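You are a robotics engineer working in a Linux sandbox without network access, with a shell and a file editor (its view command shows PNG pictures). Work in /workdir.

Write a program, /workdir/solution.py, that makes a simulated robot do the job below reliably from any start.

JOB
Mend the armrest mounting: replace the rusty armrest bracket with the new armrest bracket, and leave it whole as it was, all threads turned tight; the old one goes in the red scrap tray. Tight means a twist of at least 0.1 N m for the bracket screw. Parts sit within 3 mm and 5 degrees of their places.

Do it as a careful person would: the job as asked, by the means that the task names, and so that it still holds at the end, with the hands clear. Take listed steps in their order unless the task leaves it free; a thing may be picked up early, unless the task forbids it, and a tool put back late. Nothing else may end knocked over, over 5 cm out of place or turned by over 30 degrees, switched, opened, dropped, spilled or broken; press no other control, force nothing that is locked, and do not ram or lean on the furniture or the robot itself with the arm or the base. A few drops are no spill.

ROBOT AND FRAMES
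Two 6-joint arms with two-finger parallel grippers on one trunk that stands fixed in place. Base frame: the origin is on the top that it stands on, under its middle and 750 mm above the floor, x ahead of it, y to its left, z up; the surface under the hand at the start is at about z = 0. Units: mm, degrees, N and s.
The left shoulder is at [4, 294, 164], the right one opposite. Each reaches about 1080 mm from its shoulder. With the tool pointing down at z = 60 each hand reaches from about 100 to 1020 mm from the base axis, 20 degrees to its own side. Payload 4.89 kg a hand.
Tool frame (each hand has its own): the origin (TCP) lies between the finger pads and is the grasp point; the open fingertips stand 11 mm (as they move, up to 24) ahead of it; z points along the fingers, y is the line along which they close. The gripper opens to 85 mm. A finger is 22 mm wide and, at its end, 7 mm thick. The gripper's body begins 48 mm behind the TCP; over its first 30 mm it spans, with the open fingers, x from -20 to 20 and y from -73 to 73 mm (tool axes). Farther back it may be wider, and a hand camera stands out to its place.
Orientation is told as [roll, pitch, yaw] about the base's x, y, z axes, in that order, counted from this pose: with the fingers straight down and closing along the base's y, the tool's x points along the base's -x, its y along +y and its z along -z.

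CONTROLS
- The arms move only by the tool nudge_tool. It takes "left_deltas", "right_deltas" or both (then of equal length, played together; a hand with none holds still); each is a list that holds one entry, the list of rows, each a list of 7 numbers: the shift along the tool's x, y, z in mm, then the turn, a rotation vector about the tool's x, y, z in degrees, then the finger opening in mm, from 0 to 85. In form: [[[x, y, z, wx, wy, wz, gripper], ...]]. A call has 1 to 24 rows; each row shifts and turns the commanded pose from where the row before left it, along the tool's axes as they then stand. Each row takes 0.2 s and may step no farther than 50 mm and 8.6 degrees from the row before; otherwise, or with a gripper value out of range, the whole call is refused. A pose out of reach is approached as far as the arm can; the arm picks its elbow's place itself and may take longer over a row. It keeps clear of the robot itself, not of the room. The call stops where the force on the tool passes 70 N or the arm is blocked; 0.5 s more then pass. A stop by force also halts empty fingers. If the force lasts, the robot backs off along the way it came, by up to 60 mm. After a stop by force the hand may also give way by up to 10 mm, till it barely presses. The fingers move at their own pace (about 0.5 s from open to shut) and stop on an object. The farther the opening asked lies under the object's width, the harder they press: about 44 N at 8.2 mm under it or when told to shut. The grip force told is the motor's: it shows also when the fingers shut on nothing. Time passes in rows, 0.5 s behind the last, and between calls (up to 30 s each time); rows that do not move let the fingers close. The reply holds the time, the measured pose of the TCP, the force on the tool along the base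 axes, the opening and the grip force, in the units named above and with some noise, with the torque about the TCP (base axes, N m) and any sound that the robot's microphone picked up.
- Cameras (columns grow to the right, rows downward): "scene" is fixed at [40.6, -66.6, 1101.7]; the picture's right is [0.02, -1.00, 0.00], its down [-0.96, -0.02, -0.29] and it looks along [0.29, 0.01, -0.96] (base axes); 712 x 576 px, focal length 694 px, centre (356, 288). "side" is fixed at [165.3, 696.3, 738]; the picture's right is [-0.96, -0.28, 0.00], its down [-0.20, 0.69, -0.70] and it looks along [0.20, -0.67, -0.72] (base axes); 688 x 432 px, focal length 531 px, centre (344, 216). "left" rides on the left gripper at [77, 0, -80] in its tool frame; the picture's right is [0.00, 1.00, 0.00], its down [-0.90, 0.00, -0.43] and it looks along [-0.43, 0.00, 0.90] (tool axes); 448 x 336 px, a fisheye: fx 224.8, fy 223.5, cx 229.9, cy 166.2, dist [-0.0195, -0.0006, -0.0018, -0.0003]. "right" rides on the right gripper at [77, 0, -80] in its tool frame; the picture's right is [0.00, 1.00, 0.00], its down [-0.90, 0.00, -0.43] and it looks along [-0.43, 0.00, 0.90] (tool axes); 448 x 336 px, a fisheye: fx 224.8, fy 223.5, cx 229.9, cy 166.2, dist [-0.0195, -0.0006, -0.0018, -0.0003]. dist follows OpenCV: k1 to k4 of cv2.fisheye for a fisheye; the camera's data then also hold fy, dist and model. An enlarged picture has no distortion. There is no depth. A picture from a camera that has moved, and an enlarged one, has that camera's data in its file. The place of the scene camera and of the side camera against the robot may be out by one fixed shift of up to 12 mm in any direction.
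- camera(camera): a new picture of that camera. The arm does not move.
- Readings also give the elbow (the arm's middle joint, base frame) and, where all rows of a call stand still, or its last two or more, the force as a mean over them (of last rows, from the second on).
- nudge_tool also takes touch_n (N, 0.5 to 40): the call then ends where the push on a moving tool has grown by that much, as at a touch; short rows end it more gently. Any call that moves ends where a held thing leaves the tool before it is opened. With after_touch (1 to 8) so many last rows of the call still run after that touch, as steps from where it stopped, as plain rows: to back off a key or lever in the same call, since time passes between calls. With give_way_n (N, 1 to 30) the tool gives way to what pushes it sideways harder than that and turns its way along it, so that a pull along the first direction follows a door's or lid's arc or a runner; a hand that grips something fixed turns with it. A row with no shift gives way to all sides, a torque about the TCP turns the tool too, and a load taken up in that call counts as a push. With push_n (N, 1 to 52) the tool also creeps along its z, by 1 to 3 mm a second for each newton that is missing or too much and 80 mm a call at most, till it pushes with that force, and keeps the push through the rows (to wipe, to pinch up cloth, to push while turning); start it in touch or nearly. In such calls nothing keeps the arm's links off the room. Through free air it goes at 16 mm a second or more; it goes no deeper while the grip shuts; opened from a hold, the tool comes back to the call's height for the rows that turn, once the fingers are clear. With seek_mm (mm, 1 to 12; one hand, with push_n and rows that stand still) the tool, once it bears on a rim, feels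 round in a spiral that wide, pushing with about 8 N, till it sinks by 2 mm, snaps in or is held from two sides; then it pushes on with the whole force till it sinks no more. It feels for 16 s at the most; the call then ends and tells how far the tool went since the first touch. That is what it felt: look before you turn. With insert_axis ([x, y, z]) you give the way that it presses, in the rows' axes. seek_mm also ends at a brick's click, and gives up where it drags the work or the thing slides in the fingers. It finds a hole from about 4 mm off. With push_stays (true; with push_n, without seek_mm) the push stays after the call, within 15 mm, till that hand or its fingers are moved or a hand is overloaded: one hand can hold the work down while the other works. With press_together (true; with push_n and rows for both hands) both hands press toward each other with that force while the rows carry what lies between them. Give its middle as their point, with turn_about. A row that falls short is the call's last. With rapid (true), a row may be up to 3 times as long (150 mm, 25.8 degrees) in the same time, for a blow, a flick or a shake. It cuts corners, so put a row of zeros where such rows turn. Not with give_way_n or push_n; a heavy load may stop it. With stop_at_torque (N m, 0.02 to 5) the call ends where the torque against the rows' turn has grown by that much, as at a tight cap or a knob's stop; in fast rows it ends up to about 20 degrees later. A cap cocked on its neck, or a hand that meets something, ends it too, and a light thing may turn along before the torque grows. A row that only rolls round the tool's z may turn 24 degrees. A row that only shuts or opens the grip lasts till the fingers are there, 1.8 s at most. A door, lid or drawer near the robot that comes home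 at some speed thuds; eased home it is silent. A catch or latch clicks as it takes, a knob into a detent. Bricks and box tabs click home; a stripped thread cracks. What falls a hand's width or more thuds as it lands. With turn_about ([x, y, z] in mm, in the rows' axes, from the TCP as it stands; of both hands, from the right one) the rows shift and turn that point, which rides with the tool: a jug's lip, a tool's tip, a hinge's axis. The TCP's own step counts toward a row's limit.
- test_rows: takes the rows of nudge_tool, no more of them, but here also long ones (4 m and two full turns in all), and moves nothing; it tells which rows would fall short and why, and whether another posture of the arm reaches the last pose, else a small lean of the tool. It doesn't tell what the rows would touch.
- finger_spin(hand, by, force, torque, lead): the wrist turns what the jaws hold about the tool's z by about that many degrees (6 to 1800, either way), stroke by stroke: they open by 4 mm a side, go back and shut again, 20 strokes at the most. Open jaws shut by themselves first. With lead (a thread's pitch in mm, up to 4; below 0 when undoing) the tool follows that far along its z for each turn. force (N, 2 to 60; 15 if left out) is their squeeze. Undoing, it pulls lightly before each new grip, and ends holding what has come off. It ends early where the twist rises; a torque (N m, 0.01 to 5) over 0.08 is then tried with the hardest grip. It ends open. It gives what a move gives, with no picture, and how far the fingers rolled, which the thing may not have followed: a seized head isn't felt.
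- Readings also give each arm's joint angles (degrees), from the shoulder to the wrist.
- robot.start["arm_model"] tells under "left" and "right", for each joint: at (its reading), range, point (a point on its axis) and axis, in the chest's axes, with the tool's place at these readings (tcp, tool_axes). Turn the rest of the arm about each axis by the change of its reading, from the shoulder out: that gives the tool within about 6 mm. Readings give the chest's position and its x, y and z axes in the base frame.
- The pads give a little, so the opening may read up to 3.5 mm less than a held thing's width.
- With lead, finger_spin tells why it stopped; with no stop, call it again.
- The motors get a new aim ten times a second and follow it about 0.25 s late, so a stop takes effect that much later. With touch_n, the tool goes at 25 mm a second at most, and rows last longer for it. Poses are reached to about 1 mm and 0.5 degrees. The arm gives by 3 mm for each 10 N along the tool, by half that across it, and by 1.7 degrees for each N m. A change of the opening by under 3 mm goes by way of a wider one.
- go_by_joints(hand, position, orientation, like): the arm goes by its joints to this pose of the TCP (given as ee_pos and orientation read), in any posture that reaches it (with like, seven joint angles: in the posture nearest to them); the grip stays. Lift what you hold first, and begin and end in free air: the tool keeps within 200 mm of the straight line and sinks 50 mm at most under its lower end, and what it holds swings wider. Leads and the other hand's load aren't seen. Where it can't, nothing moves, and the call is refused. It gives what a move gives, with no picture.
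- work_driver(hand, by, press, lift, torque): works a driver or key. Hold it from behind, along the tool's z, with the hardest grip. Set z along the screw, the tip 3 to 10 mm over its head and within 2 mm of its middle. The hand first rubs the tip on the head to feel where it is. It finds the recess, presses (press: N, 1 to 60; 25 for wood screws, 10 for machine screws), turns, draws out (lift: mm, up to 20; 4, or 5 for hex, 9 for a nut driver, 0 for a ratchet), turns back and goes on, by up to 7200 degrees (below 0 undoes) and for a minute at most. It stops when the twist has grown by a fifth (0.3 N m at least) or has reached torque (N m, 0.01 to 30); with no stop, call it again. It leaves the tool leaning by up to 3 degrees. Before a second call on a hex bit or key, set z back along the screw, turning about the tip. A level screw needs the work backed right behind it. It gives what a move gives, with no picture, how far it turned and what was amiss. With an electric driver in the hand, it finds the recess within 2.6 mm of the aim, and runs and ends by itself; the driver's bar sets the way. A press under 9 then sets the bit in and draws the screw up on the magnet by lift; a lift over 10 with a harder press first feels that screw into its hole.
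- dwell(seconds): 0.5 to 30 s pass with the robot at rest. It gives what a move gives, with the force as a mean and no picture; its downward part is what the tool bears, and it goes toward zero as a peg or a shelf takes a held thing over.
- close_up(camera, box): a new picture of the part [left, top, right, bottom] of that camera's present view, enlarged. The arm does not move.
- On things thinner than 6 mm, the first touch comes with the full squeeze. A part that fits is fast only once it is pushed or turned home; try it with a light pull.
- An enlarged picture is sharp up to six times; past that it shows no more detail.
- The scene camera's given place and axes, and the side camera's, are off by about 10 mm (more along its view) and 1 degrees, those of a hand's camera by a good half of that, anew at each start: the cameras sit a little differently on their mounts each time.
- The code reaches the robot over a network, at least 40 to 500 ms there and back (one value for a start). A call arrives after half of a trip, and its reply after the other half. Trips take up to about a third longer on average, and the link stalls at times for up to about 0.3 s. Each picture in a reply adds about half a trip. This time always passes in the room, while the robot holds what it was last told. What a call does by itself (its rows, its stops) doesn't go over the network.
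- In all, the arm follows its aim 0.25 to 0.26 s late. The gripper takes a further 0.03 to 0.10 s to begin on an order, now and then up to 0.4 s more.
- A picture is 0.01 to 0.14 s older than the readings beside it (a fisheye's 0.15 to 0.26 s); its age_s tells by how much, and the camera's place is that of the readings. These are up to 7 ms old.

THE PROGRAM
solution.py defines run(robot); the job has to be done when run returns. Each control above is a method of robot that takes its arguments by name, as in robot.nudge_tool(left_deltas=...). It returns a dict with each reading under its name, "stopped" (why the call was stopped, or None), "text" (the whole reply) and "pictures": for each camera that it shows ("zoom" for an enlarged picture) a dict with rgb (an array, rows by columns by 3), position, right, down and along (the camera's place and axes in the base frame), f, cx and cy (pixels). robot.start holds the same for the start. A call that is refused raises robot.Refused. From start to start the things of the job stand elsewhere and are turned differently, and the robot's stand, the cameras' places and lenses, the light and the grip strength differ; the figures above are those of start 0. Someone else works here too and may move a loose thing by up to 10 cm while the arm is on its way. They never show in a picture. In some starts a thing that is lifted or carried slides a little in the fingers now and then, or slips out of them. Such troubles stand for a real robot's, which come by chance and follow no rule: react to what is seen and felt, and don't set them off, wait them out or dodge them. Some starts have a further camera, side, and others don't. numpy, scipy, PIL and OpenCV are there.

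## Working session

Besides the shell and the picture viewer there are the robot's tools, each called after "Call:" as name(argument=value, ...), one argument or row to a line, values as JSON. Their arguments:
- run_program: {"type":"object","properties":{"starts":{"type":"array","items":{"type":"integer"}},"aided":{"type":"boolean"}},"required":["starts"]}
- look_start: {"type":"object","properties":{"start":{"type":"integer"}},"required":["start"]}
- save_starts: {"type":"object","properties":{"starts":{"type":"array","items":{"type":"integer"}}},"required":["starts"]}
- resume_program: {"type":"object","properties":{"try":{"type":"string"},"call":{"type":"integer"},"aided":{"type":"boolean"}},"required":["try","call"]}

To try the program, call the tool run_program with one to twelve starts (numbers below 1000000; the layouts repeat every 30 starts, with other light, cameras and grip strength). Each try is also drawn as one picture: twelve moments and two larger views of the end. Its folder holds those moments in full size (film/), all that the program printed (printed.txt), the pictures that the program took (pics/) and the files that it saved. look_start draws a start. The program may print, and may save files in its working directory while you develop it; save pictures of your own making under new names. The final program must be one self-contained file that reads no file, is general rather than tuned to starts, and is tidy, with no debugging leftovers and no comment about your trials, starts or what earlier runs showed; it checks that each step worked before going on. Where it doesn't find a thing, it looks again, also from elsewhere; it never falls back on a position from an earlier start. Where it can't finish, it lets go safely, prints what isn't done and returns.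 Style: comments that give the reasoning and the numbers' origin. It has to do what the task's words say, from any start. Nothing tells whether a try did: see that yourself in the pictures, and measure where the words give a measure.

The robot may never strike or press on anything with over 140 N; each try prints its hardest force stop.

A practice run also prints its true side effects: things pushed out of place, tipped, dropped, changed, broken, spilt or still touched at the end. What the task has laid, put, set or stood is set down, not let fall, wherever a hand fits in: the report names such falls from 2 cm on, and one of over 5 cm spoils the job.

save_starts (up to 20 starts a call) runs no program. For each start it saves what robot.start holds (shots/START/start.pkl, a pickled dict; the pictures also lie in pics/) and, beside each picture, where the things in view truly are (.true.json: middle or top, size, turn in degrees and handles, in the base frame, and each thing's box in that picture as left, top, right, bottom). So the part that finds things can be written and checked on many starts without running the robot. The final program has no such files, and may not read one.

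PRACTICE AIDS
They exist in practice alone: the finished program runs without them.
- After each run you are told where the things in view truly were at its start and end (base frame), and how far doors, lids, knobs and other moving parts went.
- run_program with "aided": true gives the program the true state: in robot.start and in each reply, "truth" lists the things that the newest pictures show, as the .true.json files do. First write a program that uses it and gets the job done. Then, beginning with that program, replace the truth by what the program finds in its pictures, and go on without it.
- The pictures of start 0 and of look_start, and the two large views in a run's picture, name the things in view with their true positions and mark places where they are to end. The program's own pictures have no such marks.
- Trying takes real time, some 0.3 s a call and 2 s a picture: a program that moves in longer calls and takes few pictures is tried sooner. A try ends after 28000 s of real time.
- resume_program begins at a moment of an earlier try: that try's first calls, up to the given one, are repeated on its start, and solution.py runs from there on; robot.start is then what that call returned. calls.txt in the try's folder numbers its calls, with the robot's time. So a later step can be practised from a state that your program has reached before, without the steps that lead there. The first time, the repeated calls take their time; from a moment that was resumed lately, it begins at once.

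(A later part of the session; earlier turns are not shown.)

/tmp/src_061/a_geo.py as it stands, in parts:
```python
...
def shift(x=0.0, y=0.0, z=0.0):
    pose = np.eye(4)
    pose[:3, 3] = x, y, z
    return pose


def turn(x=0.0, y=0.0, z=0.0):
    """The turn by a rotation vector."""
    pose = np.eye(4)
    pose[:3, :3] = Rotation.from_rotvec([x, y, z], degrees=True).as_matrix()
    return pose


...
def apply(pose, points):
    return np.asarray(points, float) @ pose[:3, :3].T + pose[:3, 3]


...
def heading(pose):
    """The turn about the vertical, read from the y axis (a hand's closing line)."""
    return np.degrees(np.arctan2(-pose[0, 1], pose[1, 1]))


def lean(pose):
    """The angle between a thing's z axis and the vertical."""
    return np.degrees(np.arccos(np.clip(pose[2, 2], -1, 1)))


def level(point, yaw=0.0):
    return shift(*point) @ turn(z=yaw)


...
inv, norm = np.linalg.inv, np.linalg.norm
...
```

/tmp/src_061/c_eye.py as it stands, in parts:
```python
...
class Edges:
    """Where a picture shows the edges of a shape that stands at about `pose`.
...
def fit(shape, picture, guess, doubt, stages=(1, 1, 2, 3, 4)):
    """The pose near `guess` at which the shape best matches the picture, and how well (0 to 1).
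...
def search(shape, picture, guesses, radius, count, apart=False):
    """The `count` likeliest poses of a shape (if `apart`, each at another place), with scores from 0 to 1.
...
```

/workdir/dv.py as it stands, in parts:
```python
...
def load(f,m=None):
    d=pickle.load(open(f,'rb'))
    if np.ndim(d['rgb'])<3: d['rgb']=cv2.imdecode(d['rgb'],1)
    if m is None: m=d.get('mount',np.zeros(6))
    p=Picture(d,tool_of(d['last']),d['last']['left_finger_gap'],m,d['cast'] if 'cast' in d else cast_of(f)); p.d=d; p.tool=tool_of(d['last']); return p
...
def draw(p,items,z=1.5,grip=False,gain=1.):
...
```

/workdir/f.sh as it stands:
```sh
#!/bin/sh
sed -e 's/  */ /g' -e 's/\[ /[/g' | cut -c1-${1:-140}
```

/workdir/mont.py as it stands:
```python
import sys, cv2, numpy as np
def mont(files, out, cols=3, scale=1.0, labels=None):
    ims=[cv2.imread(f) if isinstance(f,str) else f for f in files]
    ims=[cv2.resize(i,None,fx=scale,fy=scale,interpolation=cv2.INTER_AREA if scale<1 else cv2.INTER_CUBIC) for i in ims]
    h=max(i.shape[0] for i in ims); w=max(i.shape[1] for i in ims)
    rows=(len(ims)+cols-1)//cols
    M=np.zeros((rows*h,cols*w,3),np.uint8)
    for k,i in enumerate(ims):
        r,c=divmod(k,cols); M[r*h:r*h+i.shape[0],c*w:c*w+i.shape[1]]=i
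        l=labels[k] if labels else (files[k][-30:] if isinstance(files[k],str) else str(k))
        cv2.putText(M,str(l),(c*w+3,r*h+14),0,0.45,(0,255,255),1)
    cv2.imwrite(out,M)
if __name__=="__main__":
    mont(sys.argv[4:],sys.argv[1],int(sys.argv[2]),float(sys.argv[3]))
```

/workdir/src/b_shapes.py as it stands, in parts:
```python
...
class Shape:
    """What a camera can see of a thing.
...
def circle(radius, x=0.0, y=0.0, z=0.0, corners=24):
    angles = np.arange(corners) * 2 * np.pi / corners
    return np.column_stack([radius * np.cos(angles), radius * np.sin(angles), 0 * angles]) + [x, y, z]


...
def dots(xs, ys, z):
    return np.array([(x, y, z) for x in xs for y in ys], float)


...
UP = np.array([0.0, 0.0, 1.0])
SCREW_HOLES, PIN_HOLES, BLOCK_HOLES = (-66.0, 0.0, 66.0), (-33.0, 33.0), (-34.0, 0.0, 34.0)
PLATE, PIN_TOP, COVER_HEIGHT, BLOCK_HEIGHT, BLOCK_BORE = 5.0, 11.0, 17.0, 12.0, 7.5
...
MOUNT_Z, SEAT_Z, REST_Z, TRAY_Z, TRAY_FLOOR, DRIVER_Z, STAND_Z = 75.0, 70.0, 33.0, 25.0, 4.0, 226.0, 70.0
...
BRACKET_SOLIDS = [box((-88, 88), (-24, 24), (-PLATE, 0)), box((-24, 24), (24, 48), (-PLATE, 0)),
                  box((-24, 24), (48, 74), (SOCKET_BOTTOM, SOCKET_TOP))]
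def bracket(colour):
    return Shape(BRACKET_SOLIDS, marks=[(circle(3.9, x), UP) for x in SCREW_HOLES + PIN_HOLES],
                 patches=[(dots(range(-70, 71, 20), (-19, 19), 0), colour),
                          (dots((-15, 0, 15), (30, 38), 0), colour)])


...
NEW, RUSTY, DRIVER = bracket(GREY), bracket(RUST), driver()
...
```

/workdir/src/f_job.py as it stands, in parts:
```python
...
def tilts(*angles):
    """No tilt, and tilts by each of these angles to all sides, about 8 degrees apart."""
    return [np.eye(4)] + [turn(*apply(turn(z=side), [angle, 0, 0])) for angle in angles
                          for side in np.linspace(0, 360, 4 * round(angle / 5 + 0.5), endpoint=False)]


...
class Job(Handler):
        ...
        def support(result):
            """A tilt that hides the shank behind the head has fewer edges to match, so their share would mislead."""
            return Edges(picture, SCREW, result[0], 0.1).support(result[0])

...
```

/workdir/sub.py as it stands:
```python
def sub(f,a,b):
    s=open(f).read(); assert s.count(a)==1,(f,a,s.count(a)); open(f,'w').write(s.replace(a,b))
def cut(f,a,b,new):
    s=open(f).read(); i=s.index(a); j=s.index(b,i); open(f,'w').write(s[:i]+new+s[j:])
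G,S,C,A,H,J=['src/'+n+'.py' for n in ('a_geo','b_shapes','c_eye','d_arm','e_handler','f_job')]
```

```bash
cd /workdir && for s in 27 12 29 6; do echo "== $s"; sed -n '/^drop/,$p' runs/065_start$s/dev.txt | grep -v -E "touch|heard" | ./f.sh 125 | head -42; done
```

```text
== 27
drop 2 [257. 238. 271.] [([241.0, 226.0, 37.0], -91.0, 0)] [t 93, call 61]
 p019 NEW NONE [258.4 177.6 33. ] -0.7 [0.24, 0.29] [0.5, 1.0] err [17.7 -23.4 0. ] tilt 0/0
 p021 NEW OK [240.8 201.4 33.4] -1.6 [0.78, 0.78] [1.0, 1.0] err [0.5 0.4 0.1] tilt 0/1
 p022 NEW OK [240.8 201.3 33.1] -1.5 [0.8, 0.81] [1.0, 1.0] err [0.4 0.4 -0. ] tilt 0/0
 grip t 119.5 [243.1, 261.4, 59.1] [-0.3, -0.2, -1.6] F [-1.1, 0.0, -0.7] T [0.14, -0.08, -0.02] gap 25.8 
 p023 NEW OK [425.2 -55.8 184.7] -0.1 [0.81, 0.82] [1.0, 1.0] err [0.3 0.2 0.7] tilt 0/0
 held 26 swing [0.1 0.3 1. 0.2 -0.2 0. ]
 release: off [-0. 0. 0. 0. 0. 0.]
 p024 NEW OK [233.7 199.1 33.3] -0.8 [0.79, 0.79] [1.0, 1.0] err [-0. 0.1 0.2] tilt 0/0
 grip t 155.6 [233.9, 260.0, 59.7] [-0.1, -0.1, -0.8] F [1.0, 1.9, -0.1] T [-0.01, 0.21, -0.02] gap 25.9 
drop 8 [358. 98. 270.] [([309.0, 105.0, 17.0], -104.0, 9)] [t 171, call 106]
 p025 NEW NONE [361.3 36.4 33. ] -0.1 [0.33, 0.33] [0.4, 0.0] err [52.4 -43.6 20. ] tilt 9/0
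 p027 NEW OK [303.4 82.1 8.7] -13.7 [0.72, 0.74] [0.8, 1.0] err [0.1 0.4 -0.2] tilt 9/10
 p028 NEW OK [303.5 82.6 9.3] -13.7 [0.77, 0.78] [1.0, 1.0] err [0.2 0.9 0.3] tilt 9/9
 grip t 198.2 [317.4, 136.6, 45.6] [9.3, 0.1, -13.6] F [-0.1, 0.1, -0.5] T [0.09, 0.01, -0.02] gap 26.2 
 p029 NEW NONE [425.6 -56.4 182. ] 0.3 [0.3, 0.33] [1.0, 1.0] err [14.4 -0.3 0.9] tilt 87/0
trouble: the new bracket does not show in the fingers as it should [t 208, call 128]
 p030 NEW NONE [425.2 -56.6 182.1] -0.2 [0.31, 0.31] [1.0, 1.0] err [14.3 0.4 1.1] tilt 87/0
trouble: the new bracket does not show in the fingers as it should [t 216, call 133]
 p031 NEW NONE [425.9 -56.6 182.8] -0.2 [0.3, 0.32] [1.0, 1.0] err [14. 0.4 0.8] tilt 86/0
trouble: the new bracket does not show in the fingers as it should [t 224, call 138]
 p032 NEW NONE [425.7 -57.5 182.9] 0.3 [0.27, 0.35] [1.0, 1.0] err [14.5 0.5 0.9] tilt 87/0
trouble: the new bracket does not show in the fingers as it should [t 232, call 143]
 p033 NEW NONE [424.2 -56.6 182.7] -0.2 [0.28, 0.32] [1.0, 1.0] err [14.3 -0.6 0.6] tilt 87/0
trouble: the new bracket does not show in the fingers as it should [t 240, call 148]
stopped the new bracket does not show in the fingers as it should [t 246, call 151]
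 release: off [0. -0. 0. -0. 0. -0.]
== 12
drop 7 [356. 122. 270.] [([298.0, 135.0, 28.0], -81.0, 24)] [t 98, call 60]
 p019 NEW NONE [363. 59.3 33. ] 7.9 [0.32, 0.37] [0.5, 0.0] err [61.6 -50.9 9. ] tilt 24/0
 p021 NEW OK [302.7 113.4 10.6] 9.3 [0.72, 0.72] [1.0, 1.0] err [0.7 2.3 -10.1] tilt 24/8
 p022 NEW OK [301.4 113.6 14.8] 10.9 [0.53, 0.53] [1.0, 1.0] err [-1.2 1.4 -3.2] tilt 24/14
 grip t 128.9 [291.1, 163.4, 58.6] [14.1, -2.3, 9.8] F [-0.3, -0.7, 10.8] T [0.09, 0.18, -0.12] gap 30.4 
 p023 NEW OK [478.2 -55.7 184. ] -0.6 [0.63, 0.92] [1.0, 1.0] err [0.5 -1.1 0.1] tilt 5/5
 held 30.4 swing [2.7 -0.1 2.8 5.1 0.7 -0.6]
 release: off [0. 0. 0. 0. -0. -0.]
 p024 NEW OK [253.9 181. 32.8] 16.1 [0.87, 0.87] [1.0, 1.0] err [-0.1 -1.1 -0. ] tilt 0/0
 grip t 164.4 [236.2, 238.7, 60.2] [0.6, -0.2, 16.6] F [-0.1, 1.2, 1.9] T [0.16, 0.03, 0.0] gap 26.0 
drop 13 [474. 3. 269.] [([399.0, 43.0, 114.0], -85.0, 16)] [t 180, call 104]
 p025 NEW NONE [472.8 -58.4 33. ] -0.3 [0.31, 0.35] [1.0, 0.5] err [72.9 -76.4 -77. ] tilt 16/0
 p027 NEW OK [401.3 19.8 101.4] 4.8 [0.82, 0.82] [1.0, 1.0] err [0.5 0.7 -2.2] tilt 16/15
 p028 NEW OK [401.6 18.6 103.6] 4.9 [0.89, 0.89] [1.0, 1.0] err [0.7 -0.5 0.1] tilt 16/15
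 grip t 211.3 [397.0, 69.8, 145.3] [15.7, 0.0, 4.7] F [-1.1, -0.5, -1.5] T [0.05, -0.04, 0.0] gap 25.8 
 p029 NEW OK [475. -58.2 167.4] -0.6 [0.35, 0.91] [1.0, 1.0] err [0.2 -1.2 0.3] tilt 0/0
 held 26 swing [-0.9 -0.6 -15.8 0.3 -0.2 -0.3]
 release: off [0. 0. 0. -0. -0. 0.]
 p030 NEW OK [253.6 180.4 33. ] 15.6 [0.85, 0.85] [1.0, 1.0] err [0.9 -1.6 0.2] tilt 0/0
 grip t 245.3 [237.2, 238.8, 59.1] [0.4, 0.2, 15.9] F [0.6, -0.5, 0.1] T [0.18, 0.06, 0.02] gap 26.1 
drop 9 [397. 84. 272.] [([308.0, 99.0, 46.0], -141.0, 35)] [t 261, call 148]
 p031 NEW NONE [402.8 20.3 33. ] 4.9 [0.25, 0.38] [0.6, 0.0] err [92.7 -53.7 -9. ] tilt 35/0
 p035 NEW NONE [520.3 330.5 33. ] -89.5 [0.25, 0.35] [1.0, 1.0] err [237.3 231.7 -9. ] tilt 35/0
 p036 NEW NONE [539.2 296.9 33. ] 72.5 [0.29, 0.34] [1.0, 1.0] err [207.3 205.4 -9. ] tilt 35/0
 p038 NEW NONE [288.6 86.1 78.9] -44.3 [0.43, 0.44] [1.0, 1.0] err [-2.7 4.3 41. ] tilt 35/9
 p040 NEW NONE [406.8 -4.1 8.9] 0.9 [0.31, 0.41] [1.0, 1.0] err [98.4 -79.1 -29. ] tilt 35/9
 p042 NEW NONE [304.5 78.9 8.9] -36.8 [0.38, 0.39] [1.0, 1.0] err [10.9 -0.9 -29. ] tilt 35/10
 p043 NEW NONE [254.8 -173.9 33. ] -93.3 [0.25, 0.38] [1.0, 1.0] err [-125.2 154.6 -42. ] tilt 0/0
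 p044 NEW NONE [254.8 -142.3 33. ] -93.3 [0.26, 0.35] [1.0, 1.0] err [-125.2 186.3 -42. ] tilt 0/0
 p046 NEW NONE [251.2 -172.9 33. ] -89.5 [0.43, 0.43] [1.0, 1.0] err [-128.8 157.3 -42. ] tilt 0/0
 p047 NEW NONE [251.2 -145. 33. ] -89.5 [0.43, 0.43] [1.0, 1.0] err [-128.8 185.2 -42. ] tilt 0/0
 p049 NEW NONE [520.1 302.7 33. ] -93.3 [0.23, 0.39] [1.0, 1.0] err [237. 202.2 -9. ] tilt 35/0
stopped the new bracket was not found within reach [t 343, call 188]
== 29
drop 7 [398. 66. 270.] [([323.0, 43.0, 40.0], 81.0, 120)] [t 73, call 61]
 p020 NEW NONE [391.9 5.1 33. ] -6.2 [0.33, 0.36] [0.4, 0.0] err [71.6 -13.1 -3. ] tilt 121/0
 p022 NEW NONE [515.3 269.4 78.9] -85.8 [0.22, 0.39] [1.0, 1.0] err [216.3 228.2 47. ] tilt 121/10
 p025 NEW NONE [569.3 367.3 33. ] 76.3 [0.31, 0.35] [1.0, 1.0] err [222.1 330.2 -3. ] tilt 121/0
 p026 NEW NONE [570.5 375.5 33. ] 76.3 [0.35, 0.36] [1.0, 1.0] err [223.2 338.5 -3. ] tilt 121/0
 p027 NEW NONE [517.4 215.4 78.9] -89.5 [0.37, 0.37] [1.0, 1.0] err [218.4 172.6 47. ] tilt 121/9
 p029 NEW NONE [583.3 96.9 78.9] -2.9 [0.24, 0.39] [1.0, 1.0] err [261.5 77.9 47. ] tilt 121/10
 p031 NEW NONE [599.8 245.3 8.9] 16.0 [0.31, 0.41] [1.0, 1.0] err [270.2 225.4 -23. ] tilt 121/9
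 p033 NEW NONE [255.2 -187.8 33. ] -89.5 [0.28, 0.38] [1.0, 1.0] err [-124.8 192.4 -42. ] tilt 0/0
 p034 NEW NONE [349.9 -36.7 8.9] 0.9 [0.3, 0.36] [0.9, 1.0] err [26.5 -55.7 -23. ] tilt 121/9
 p036 NEW NONE [250.6 -198.9 33. ] -89.5 [0.32, 0.41] [1.0, 1.0] err [-129.4 181.3 -42. ] tilt 0/0
 p037 NEW NONE [250.6 -227.3 33. ] -89.5 [0.34, 0.42] [1.0, 1.0] err [-129.4 152.9 -42. ] tilt 0/0
 p039 NEW NONE [538.5 412.5 33. ] -100.9 [0.27, 0.31] [1.0, 1.0] err [240. 364.8 -3. ] tilt 121/0
stopped the new bracket was not found within reach [t 142, call 102]
== 6
drop 12 [457. -25. 271.] [([413.0, -54.0, 104.0], -98.0, 18)] [t 80, call 60]
 p019 NEW NONE [457.5 -87.5 33. ] -0.9 [0.19, 0.28] [0.9, 1.0] err [43.9 -10.5 -66. ] tilt 14/0
 p021 NEW OK [409.6 -75.5 91.5] -7.9 [0.61, 0.64] [1.0, 1.0] err [-0.9 0.1 -2.9] tilt 13/11
 p022 NEW OK [409.8 -75.2 94.9] -7.7 [0.6, 0.6] [1.0, 1.0] err [-1. 0.1 1.2] tilt 13/13
 grip t 105.7 [417.8, -22.0, 133.5] [12.4, 1.8, -7.3] F [0.0, 2.9, 1.6] T [0.1, -0.03, 0.05] gap 26.0 
 p023 NEW OK [477.9 -106.1 184.2] -0.4 [0.65, 0.67] [1.0, 1.0] err [0. 0.8 1.5] tilt 0/1
 held 26 swing [0.5 0.5 0.8 0.6 0.5 -0.1]
 release: off [0. 0. -0. 0. -0. 0.]
 p024 NEW OK [223.8 130.3 33.5] -12.5 [0.7, 0.71] [1.0, 1.0] err [-0.7 0.7 0.4] tilt 0/0
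 grip t 133.9 [236.6, 190.0, 59.8] [-0.2, -0.2, -12.8] F [0.2, -0.1, 2.0] T [-0.02, 0.25, -0.02] gap 26.2 
drop 11 [437. -7. 271.] [([318.0, 175.0, 23.0], 155.0, 178)] [t 147, call 105]
 p025 NEW NONE [436. -68.2 33. ] -1.8 [0.24, 0.27] [1.0, 0.0] err [118.9 -218.3 14. ] tilt 178/0
 p027 NEW OK [294.5 184.4 33.6] -114.9 [0.62, 0.63] [1.0, 1.0] err [-0.8 -1. 14.1] tilt 178/2
 p028 NEW OK [295.3 185.5 32.7] -114.5 [0.63, 0.63] [1.0, 1.0] err [0.2 0.2 12.4] tilt 178/4
 grip t 176.6 [352.1, 160.2, 55.1] [-2.9, -2.3, -114.6] F [-1.2, -0.4, -0.3] T [-0.03, -0.04, 0.0] gap 25.8 
 p029 NEW OK [476. -106.1 185.5] -0.7 [0.63, 0.63] [1.0, 1.0] err [0.4 -0.2 14.3] tilt 178/2
 held 26 swing [-0.6 0.7 0.7 1.9 1.2 -0.9]
 release: off [0. -0. 0. -0. 0. -0.]
 p030 NEW NONE [224.7 130.7 47.8] -12.7 [0.38, 0.44] [0.4, 1.0] err [-0.8 -0.9 18.8] tilt 170/0
 p032 NEW OK [224.4 130.7 36.4] -11.9 [0.63, 0.63] [1.0, 1.0] err [-1.6 -0.8 7.9] tilt 170/2
 p033 NEW OK [225. 131.6 37.1] -11.5 [0.42, 0.51] [1.0, 1.0] err [-1.1 -0.3 10.2] tilt 170/5
 grip t 218.4 [237.3, 188.9, 69.9] [4.8, -0.6, -12.0] F [-1.3, 3.4, 4.3] T [-0.01, 0.05, -0.09] gap 26.7 
drop 4 [295. 127. 270.] [([185.0, 145.0, 30.0], -137.0, 170)] [t 230, call 158]
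 p034 NEW NONE [287.2 72.2 33. ] -8.6 [0.16, 0.28] [0.1, 0.0] err [105.9 -48.1 7. ] tilt 170/0
 p036 NEW OK [165.2 127.6 35.2] -46.4 [0.64, 0.65] [1.0, 1.0] err [-2.5 -0.7 12.9] tilt 170/9
 p037 NEW OK [165.4 128.1 35.1] -45.9 [0.6, 0.6] [1.0, 1.0] err [-2.4 0.1 12.7] tilt 170/9
 grip t 254.1 [204.6, 168.2, 70.1] [8.2, -2.4, -46.5] F [0.2, -0.1, 1.5] T [0.05, 0.0, -0.05] gap 26.1 
 p038 NEW OK [478.3 -105.4 184.2] -1.0 [0.55, 0.61] [1.0, 1.0] err [-0.1 0.4 15.2] tilt 178/3
 held 26.1 swing [0.5 0.2 0.9 2.2 1.7 -1.3]
 release: off [0. 0. 0. -0. -0. -0.]
 p039 NEW NONE [226.3 129.2 50.2] -12.7 [0.33, 0.36] [0.4, 1.0] err [-1.2 -1.4 21. ] tilt 170/0
 p041 NEW OK [226.1 129.8 34.8] -11.4 [0.6, 0.64] [1.0, 1.0] err [-2.2 -0.9 6.8] tilt 170/3
 p042 NEW OK [225.9 128.3 34.3] -10.6 [0.44, 0.59] [1.0, 1.0] err [-2.7 -2.7 8.1] tilt 170/7
 grip t 294.8 [236.6, 184.4, 70.6] [6.7, -1.7, -10.8] F [3.0, -2.8, 8.7] T [0.08, 0.15, 0.01] gap 26.9 
drop 7 [355. 68. 270.] [([292.0, 66.0, 20.0], -106.0, 152)] [t 307, call 208]
 p043 NEW NONE [350.9 11.1 33. ] -5.3 [0.29, 0.38] [0.8, 0.4] err [61.2 -30. 17. ] tilt 152/0
 p045 NEW OK [283.7 40.5 15.3] -15.9 [0.44, 0.62] [1.0, 1.0] err [-2.4 -4.6 8.3] tilt 152/22
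 p046 NEW OK [283.4 40.5 13. ] -16.0 [0.59, 0.59] [1.0, 1.0] err [-3. -5.7 7.8] tilt 152/26
 grip t 330.2 [294.5, 81.2, 65.5] [26.4, -0.4, -16.2] F [-1.6, -0.6, 5.5] T [0.0, -0.19, -0.06] gap 26.2 
 p047 NEW OK [478.8 -105.9 187.2] 0.1 [0.51, 0.6] [1.0, 1.0] err [-0.1 -0. 14. ] tilt 178/3
 held 26.2 swing [0.8 0.5 3.8 2.7 1.6 -0.3]
 release: off [0. 0. 0. -0. -0. -0.]
```

```bash
cd /workdir && cat > t63.py <<'EOF'
from dv import *
import time,sys
FLIP=shift(z=-PLATE)@turn(y=180)
def truth(p,ref):
    T=[t for t in p.d['truth'] or [] if t['name']=='armrest bracket' and 'centre' in t]; T.sort(key=lambda t:norm(np.array(t['centre'])-ref[:3,3])); return T[0] if T else None
def tumbles(shape,guess,eye):
    sight=(eye-guess[:3,3])/(eye-guess[:3,3])[2]; out=[]
    for face,tilt,yaw in product((np.eye(4),FLIP),tilts(12,24,36),range(-12,13,4)):
        pose=level(guess[:3,3],heading(guess)+yaw)@tilt@face; low=apply(pose,shape.points)[:,2].min()
        out+=[shift(*(floor-low)*sight)@pose for floor in (0,25,SEAT_Z)]
    return out
ims=[];Ls=[]
for run,n in (('065_start12',21),('065_start12',38),('065_start12',42),('065_start6',27),('065_start6',36),('065_start6',45),('065_start6',21),('065_start27',27),('065_start27',21),('065_start12',35)):
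    LOG=pickle.load(open(f'runs/{run}/log.pkl','rb')); l=[l for l in LOG if l['n']==n][0]; p=load(f'runs/{run}/p{n:03d}.pkl'); g=l['guesses'][0]
    t0=time.process_time(); G=tumbles(NEW,g,p.eye); hits=search(NEW,p,[g]+G,16,12); t1=time.process_time()
    R=[fit(NEW,p,h,[3]*6) for h,_ in hits]; b=max(R,key=lambda r:r[1]); o=fit(NEW,p,b[0]@FLIP,[3]*6)
    t=truth(p,b[0]); print(run,n,len(G),'%.1f %.1f s'%(t1-t0,time.process_time()-t1),'share %.2f other face %.2f'%(b[1],o[1]),'lean %.0f/%s'%(lean(b[0]),t['tilt']),'err',(apply(b[0],(0,25,4))-t['centre']).round(1),np.round([r[1] for r in R],2)[:6])
    ims.append(draw(p,[(NEW,b[0])],300/max(p.rgb.shape)));Ls.append(f'{run[9:]}:{n}')
mont(ims,'v/a.png',5,1,Ls)
EOF
python3 t63.py
```

```text
065_start12 21 2730 4.2 0.5 s share 0.85 other face 0.72 lean 24/24 err [ 1.3 -0.6 -0.2] [0.73 0.85 0.69 0.72 0.7  0.7 ]
065_start12 38 2730 4.6 0.6 s share 0.84 other face 0.74 lean 35/35 err [ 0.4 -1.  -3.9] [0.82 0.84 0.82 0.68 0.74 0.61]
065_start12 42 2730 6.2 0.6 s share 0.88 other face 0.75 lean 35/35 err [ 0.1 -0.8 -0.1] [0.88 0.84 0.85 0.81 0.66 0.87]
065_start6 27 2730 6.7 0.6 s share 0.83 other face 0.62 lean 177/178 err [-1.7  1.3 -3.2] [0.82 0.62 0.65 0.62 0.5  0.81]
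065_start6 36 2730 4.7 0.5 s share 0.78 other face 0.67 lean 171/170 err [-1.5  0.8 -3.3] [0.76 0.64 0.66 0.6  0.53 0.6 ]
065_start6 45 2730 4.3 0.6 s share 0.92 other face 0.67 lean 148/152 err [-1.2 -0.4  0.3] [0.6  0.74 0.76 0.58 0.58 0.92]
065_start6 21 2730 4.4 0.5 s share 0.87 other face 0.59 lean 167/13 err [ -0.9   2.6 -11.2] [0.55 0.87 0.74 0.77 0.86 0.56]
065_start27 27 2730 4.5 0.5 s share 0.76 other face 0.76 lean 170/9 err [ 1.3  1.7 -5.3] [0.75 0.76 0.74 0.72 0.63 0.6 ]
065_start27 21 2730 4.7 0.5 s share 0.95 other face 0.78 lean 179/0 err [  0.4   0.4 -12.7] [0.77 0.87 0.78 0.78 0.78 0.95]
065_start12 35 2730 6.3 0.5 s share 0.40 other face 0.31 lean 156/35 err [235.1 232.3 -10.1] [0.37 0.32 0.38 0.34 0.37 0.36]
```

View /workdir/v/a.png

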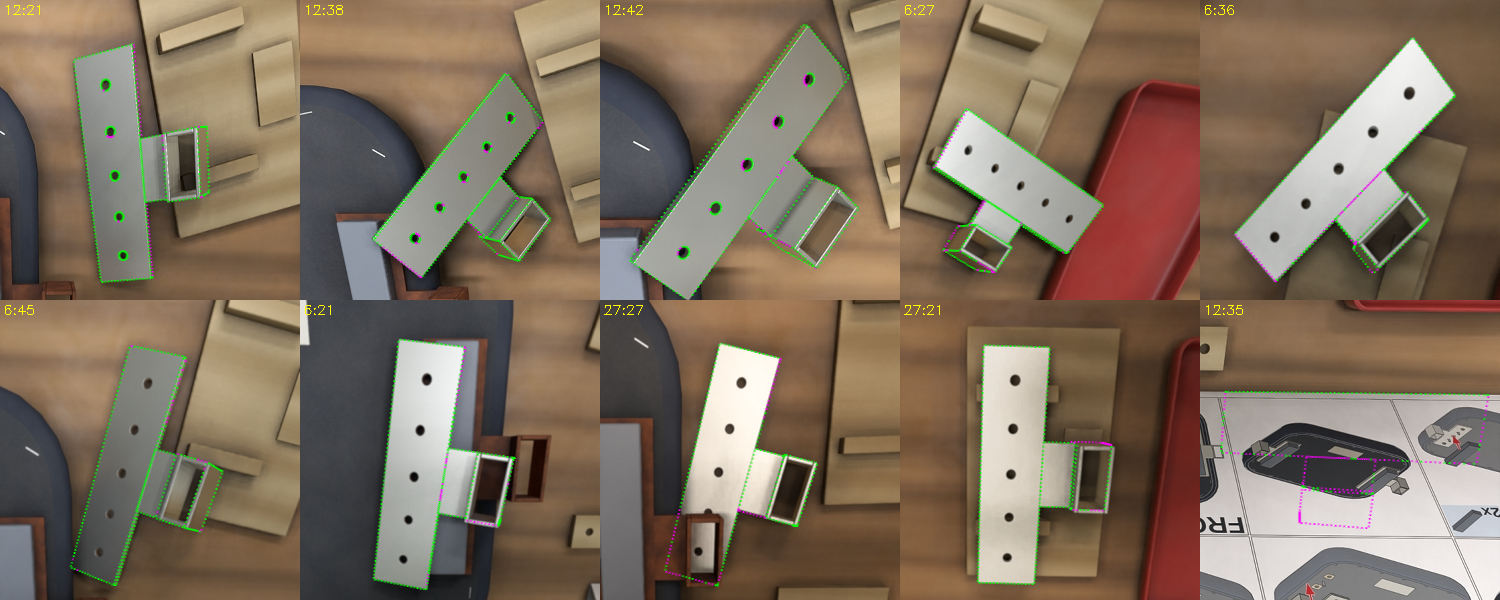

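```bash
cd /workdir && cat > /tmp/e.py <<'EOF'
from sub import *
sub(S, '''    return Shape(BRACKET_SOLIDS, marks=[(circle(3.9, x), UP) for x in SCREW_HOLES + PIN_HOLES],
                 patches=[(dots(range(-70, 71, 20), (-19, 19), 0), colour),
                          (dots((-15, 0, 15), (30, 38), 0), colour)])
''', '''    holes = [(circle(3.9, x, z=z), normal) for x in SCREW_HOLES + PIN_HOLES for z, normal in ((0, UP), (-PLATE, -UP))]
    return Shape(BRACKET_SOLIDS, holes, patches=[(dots(range(-70, 71, 20), (-19, 19), 0), colour),
                                                 (dots((-15, 0, 15), (30, 38), 0), colour)])
''')
EOF
PYTHONPATH=. python3 /tmp/e.py; cat > t64.py <<'EOF'
from dv import *
import time,sys
FLIP=shift(z=-PLATE)@turn(y=180)
def truth(p,ref):
    T=[t for t in p.d['truth'] or [] if t['name']=='armrest bracket' and 'centre' in t]; T.sort(key=lambda t:norm(np.array(t['centre'])-ref[:3,3])); return T[0] if T else None
def tumbles(shape,guess,eye,face):
    sight=(eye-guess[:3,3])/(eye-guess[:3,3])[2]; out=[]
    for tilt,yaw in product(tilts(12,24,36),range(-12,13,4)):
        pose=level(guess[:3,3],heading(guess)+yaw)@tilt@face; low=apply(pose,shape.points)[:,2].min()
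        out+=[shift(*(floor-low)*sight)@pose for floor in (0,25,SEAT_Z)]
    return out
def job(a):
    run,n=a
    LOG=pickle.load(open(f'runs/{run}/log.pkl','rb')); l=[l for l in LOG if l['n']==n][0]; p=load(f'runs/{run}/p{n:03d}.pkl'); g=l['pose'] if l['pose'] is not None else l['guesses'][0]
    B=[]
    for face in (np.eye(4),FLIP):
        hits=search(NEW,p,tumbles(NEW,g,p.eye,face),16,10); B.append(max((fit(NEW,p,h,[3]*6) for h,_ in hits),key=lambda r:r[1]))
    for k in (0,1):
        o=fit(NEW,p,B[1-k][0]@FLIP,[3]*6)
        if o[1]>B[k][1]: B[k]=o
    t=truth(p,B[0][0]); sup=[Edges(p,NEW,b[0],.75).support(b[0]) for b in B]
    return '%s %d z%.0f up %.2f down %.2f  sup %.0f %.0f  leans %.0f %.0f true %s'%(run[4:],n,p.eye[2],B[0][1],B[1][1],*sup,lean(B[0][0]),lean(B[1][0]),t['tilt'])
if __name__=='__main__':
    A=[('065_start12',n) for n in (21,22,27,28,38,42)]+[('065_start6',n) for n in (21,22,27,28,32,33,36,37,41,42,45,46)]+[('065_start27',n) for n in (21,22,27,28)]+[('064_start417',11)]
    from multiprocessing import Pool
    for r in Pool(4).map(job,A): print(r)
EOF
nproc; time python3 t64.py
```

```text
2
start12 21 z501 up 0.86 down 0.81  sup 375 358  leans 24 152 true 24
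start12 22 z168 up 0.83 down 0.71  sup 289 262  leans 24 155 true 24
start12 27 z499 up 0.82 down 0.87  sup 290 343  leans 15 159 true 16
start12 28 z266 up 0.83 down 0.83  sup 284 274  leans 16 164 true 16
start12 38 z501 up 0.82 down 0.71  sup 397 335  leans 35 152 true 35
start12 42 z501 up 0.88 down 0.75  sup 421 355  leans 35 145 true 35
start6 21 z492 up 0.66 down 0.74  sup 278 316  leans 15 166 true 13
start6 22 z249 up 0.61 down 0.62  sup 200 204  leans 13 167 true 13
start6 27 z491 up 0.62 down 0.73  sup 309 359  leans 2 177 true 178
start6 28 z175 up 0.64 down 0.75  sup 234 273  leans 4 178 true 178
start6 32 z493 up 0.66 down 0.64  sup 260 270  leans 6 169 true 170
start6 33 z178 up 0.64 down 0.70  sup 224 240  leans 10 170 true 170
start6 36 z492 up 0.68 down 0.69  sup 292 306  leans 9 171 true 170
start6 37 z186 up 0.62 down 0.70  sup 208 245  leans 12 171 true 170
start6 41 z492 up 0.66 down 0.68  sup 261 242  leans 6 173 true 170
start6 42 z179 up 0.61 down 0.70  sup 211 244  leans 10 170 true 170
start6 45 z492 up 0.68 down 0.79  sup 296 352  leans 32 148 true 152
start6 46 z175 up 0.62 down 0.70  sup 220 254  leans 30 150 true 152
start27 21 z507 up 0.78 down 0.76  sup 308 282  leans 1 177 true 0
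start27 22 z190 up 0.80 down 0.68  sup 272 230  leans 0 180 true 0
start27 27 z506 up 0.78 down 0.72  sup 270 242  leans 11 173 true 9
start27 28 z177 up 0.78 down 0.70  sup 261 236  leans 9 171 true 9
start417 11 z180 up 0.90 down 0.82  sup 300 276  leans 11 170 true 11
real	2m2.901s
user	3m53.728s
sys	0m4.704s
```

```bash
cd /workdir && tail -3 solution.py && diff -r src /tmp/src_061 | grep -c '^[<>]'; ls runs | tail -3
```

```text
            job.persist(back, tries=5)
    except Unfinished as e: print('stopped', e); job.give_up()
SEED = 0
99
065_start27
065_start29
065_start6
```

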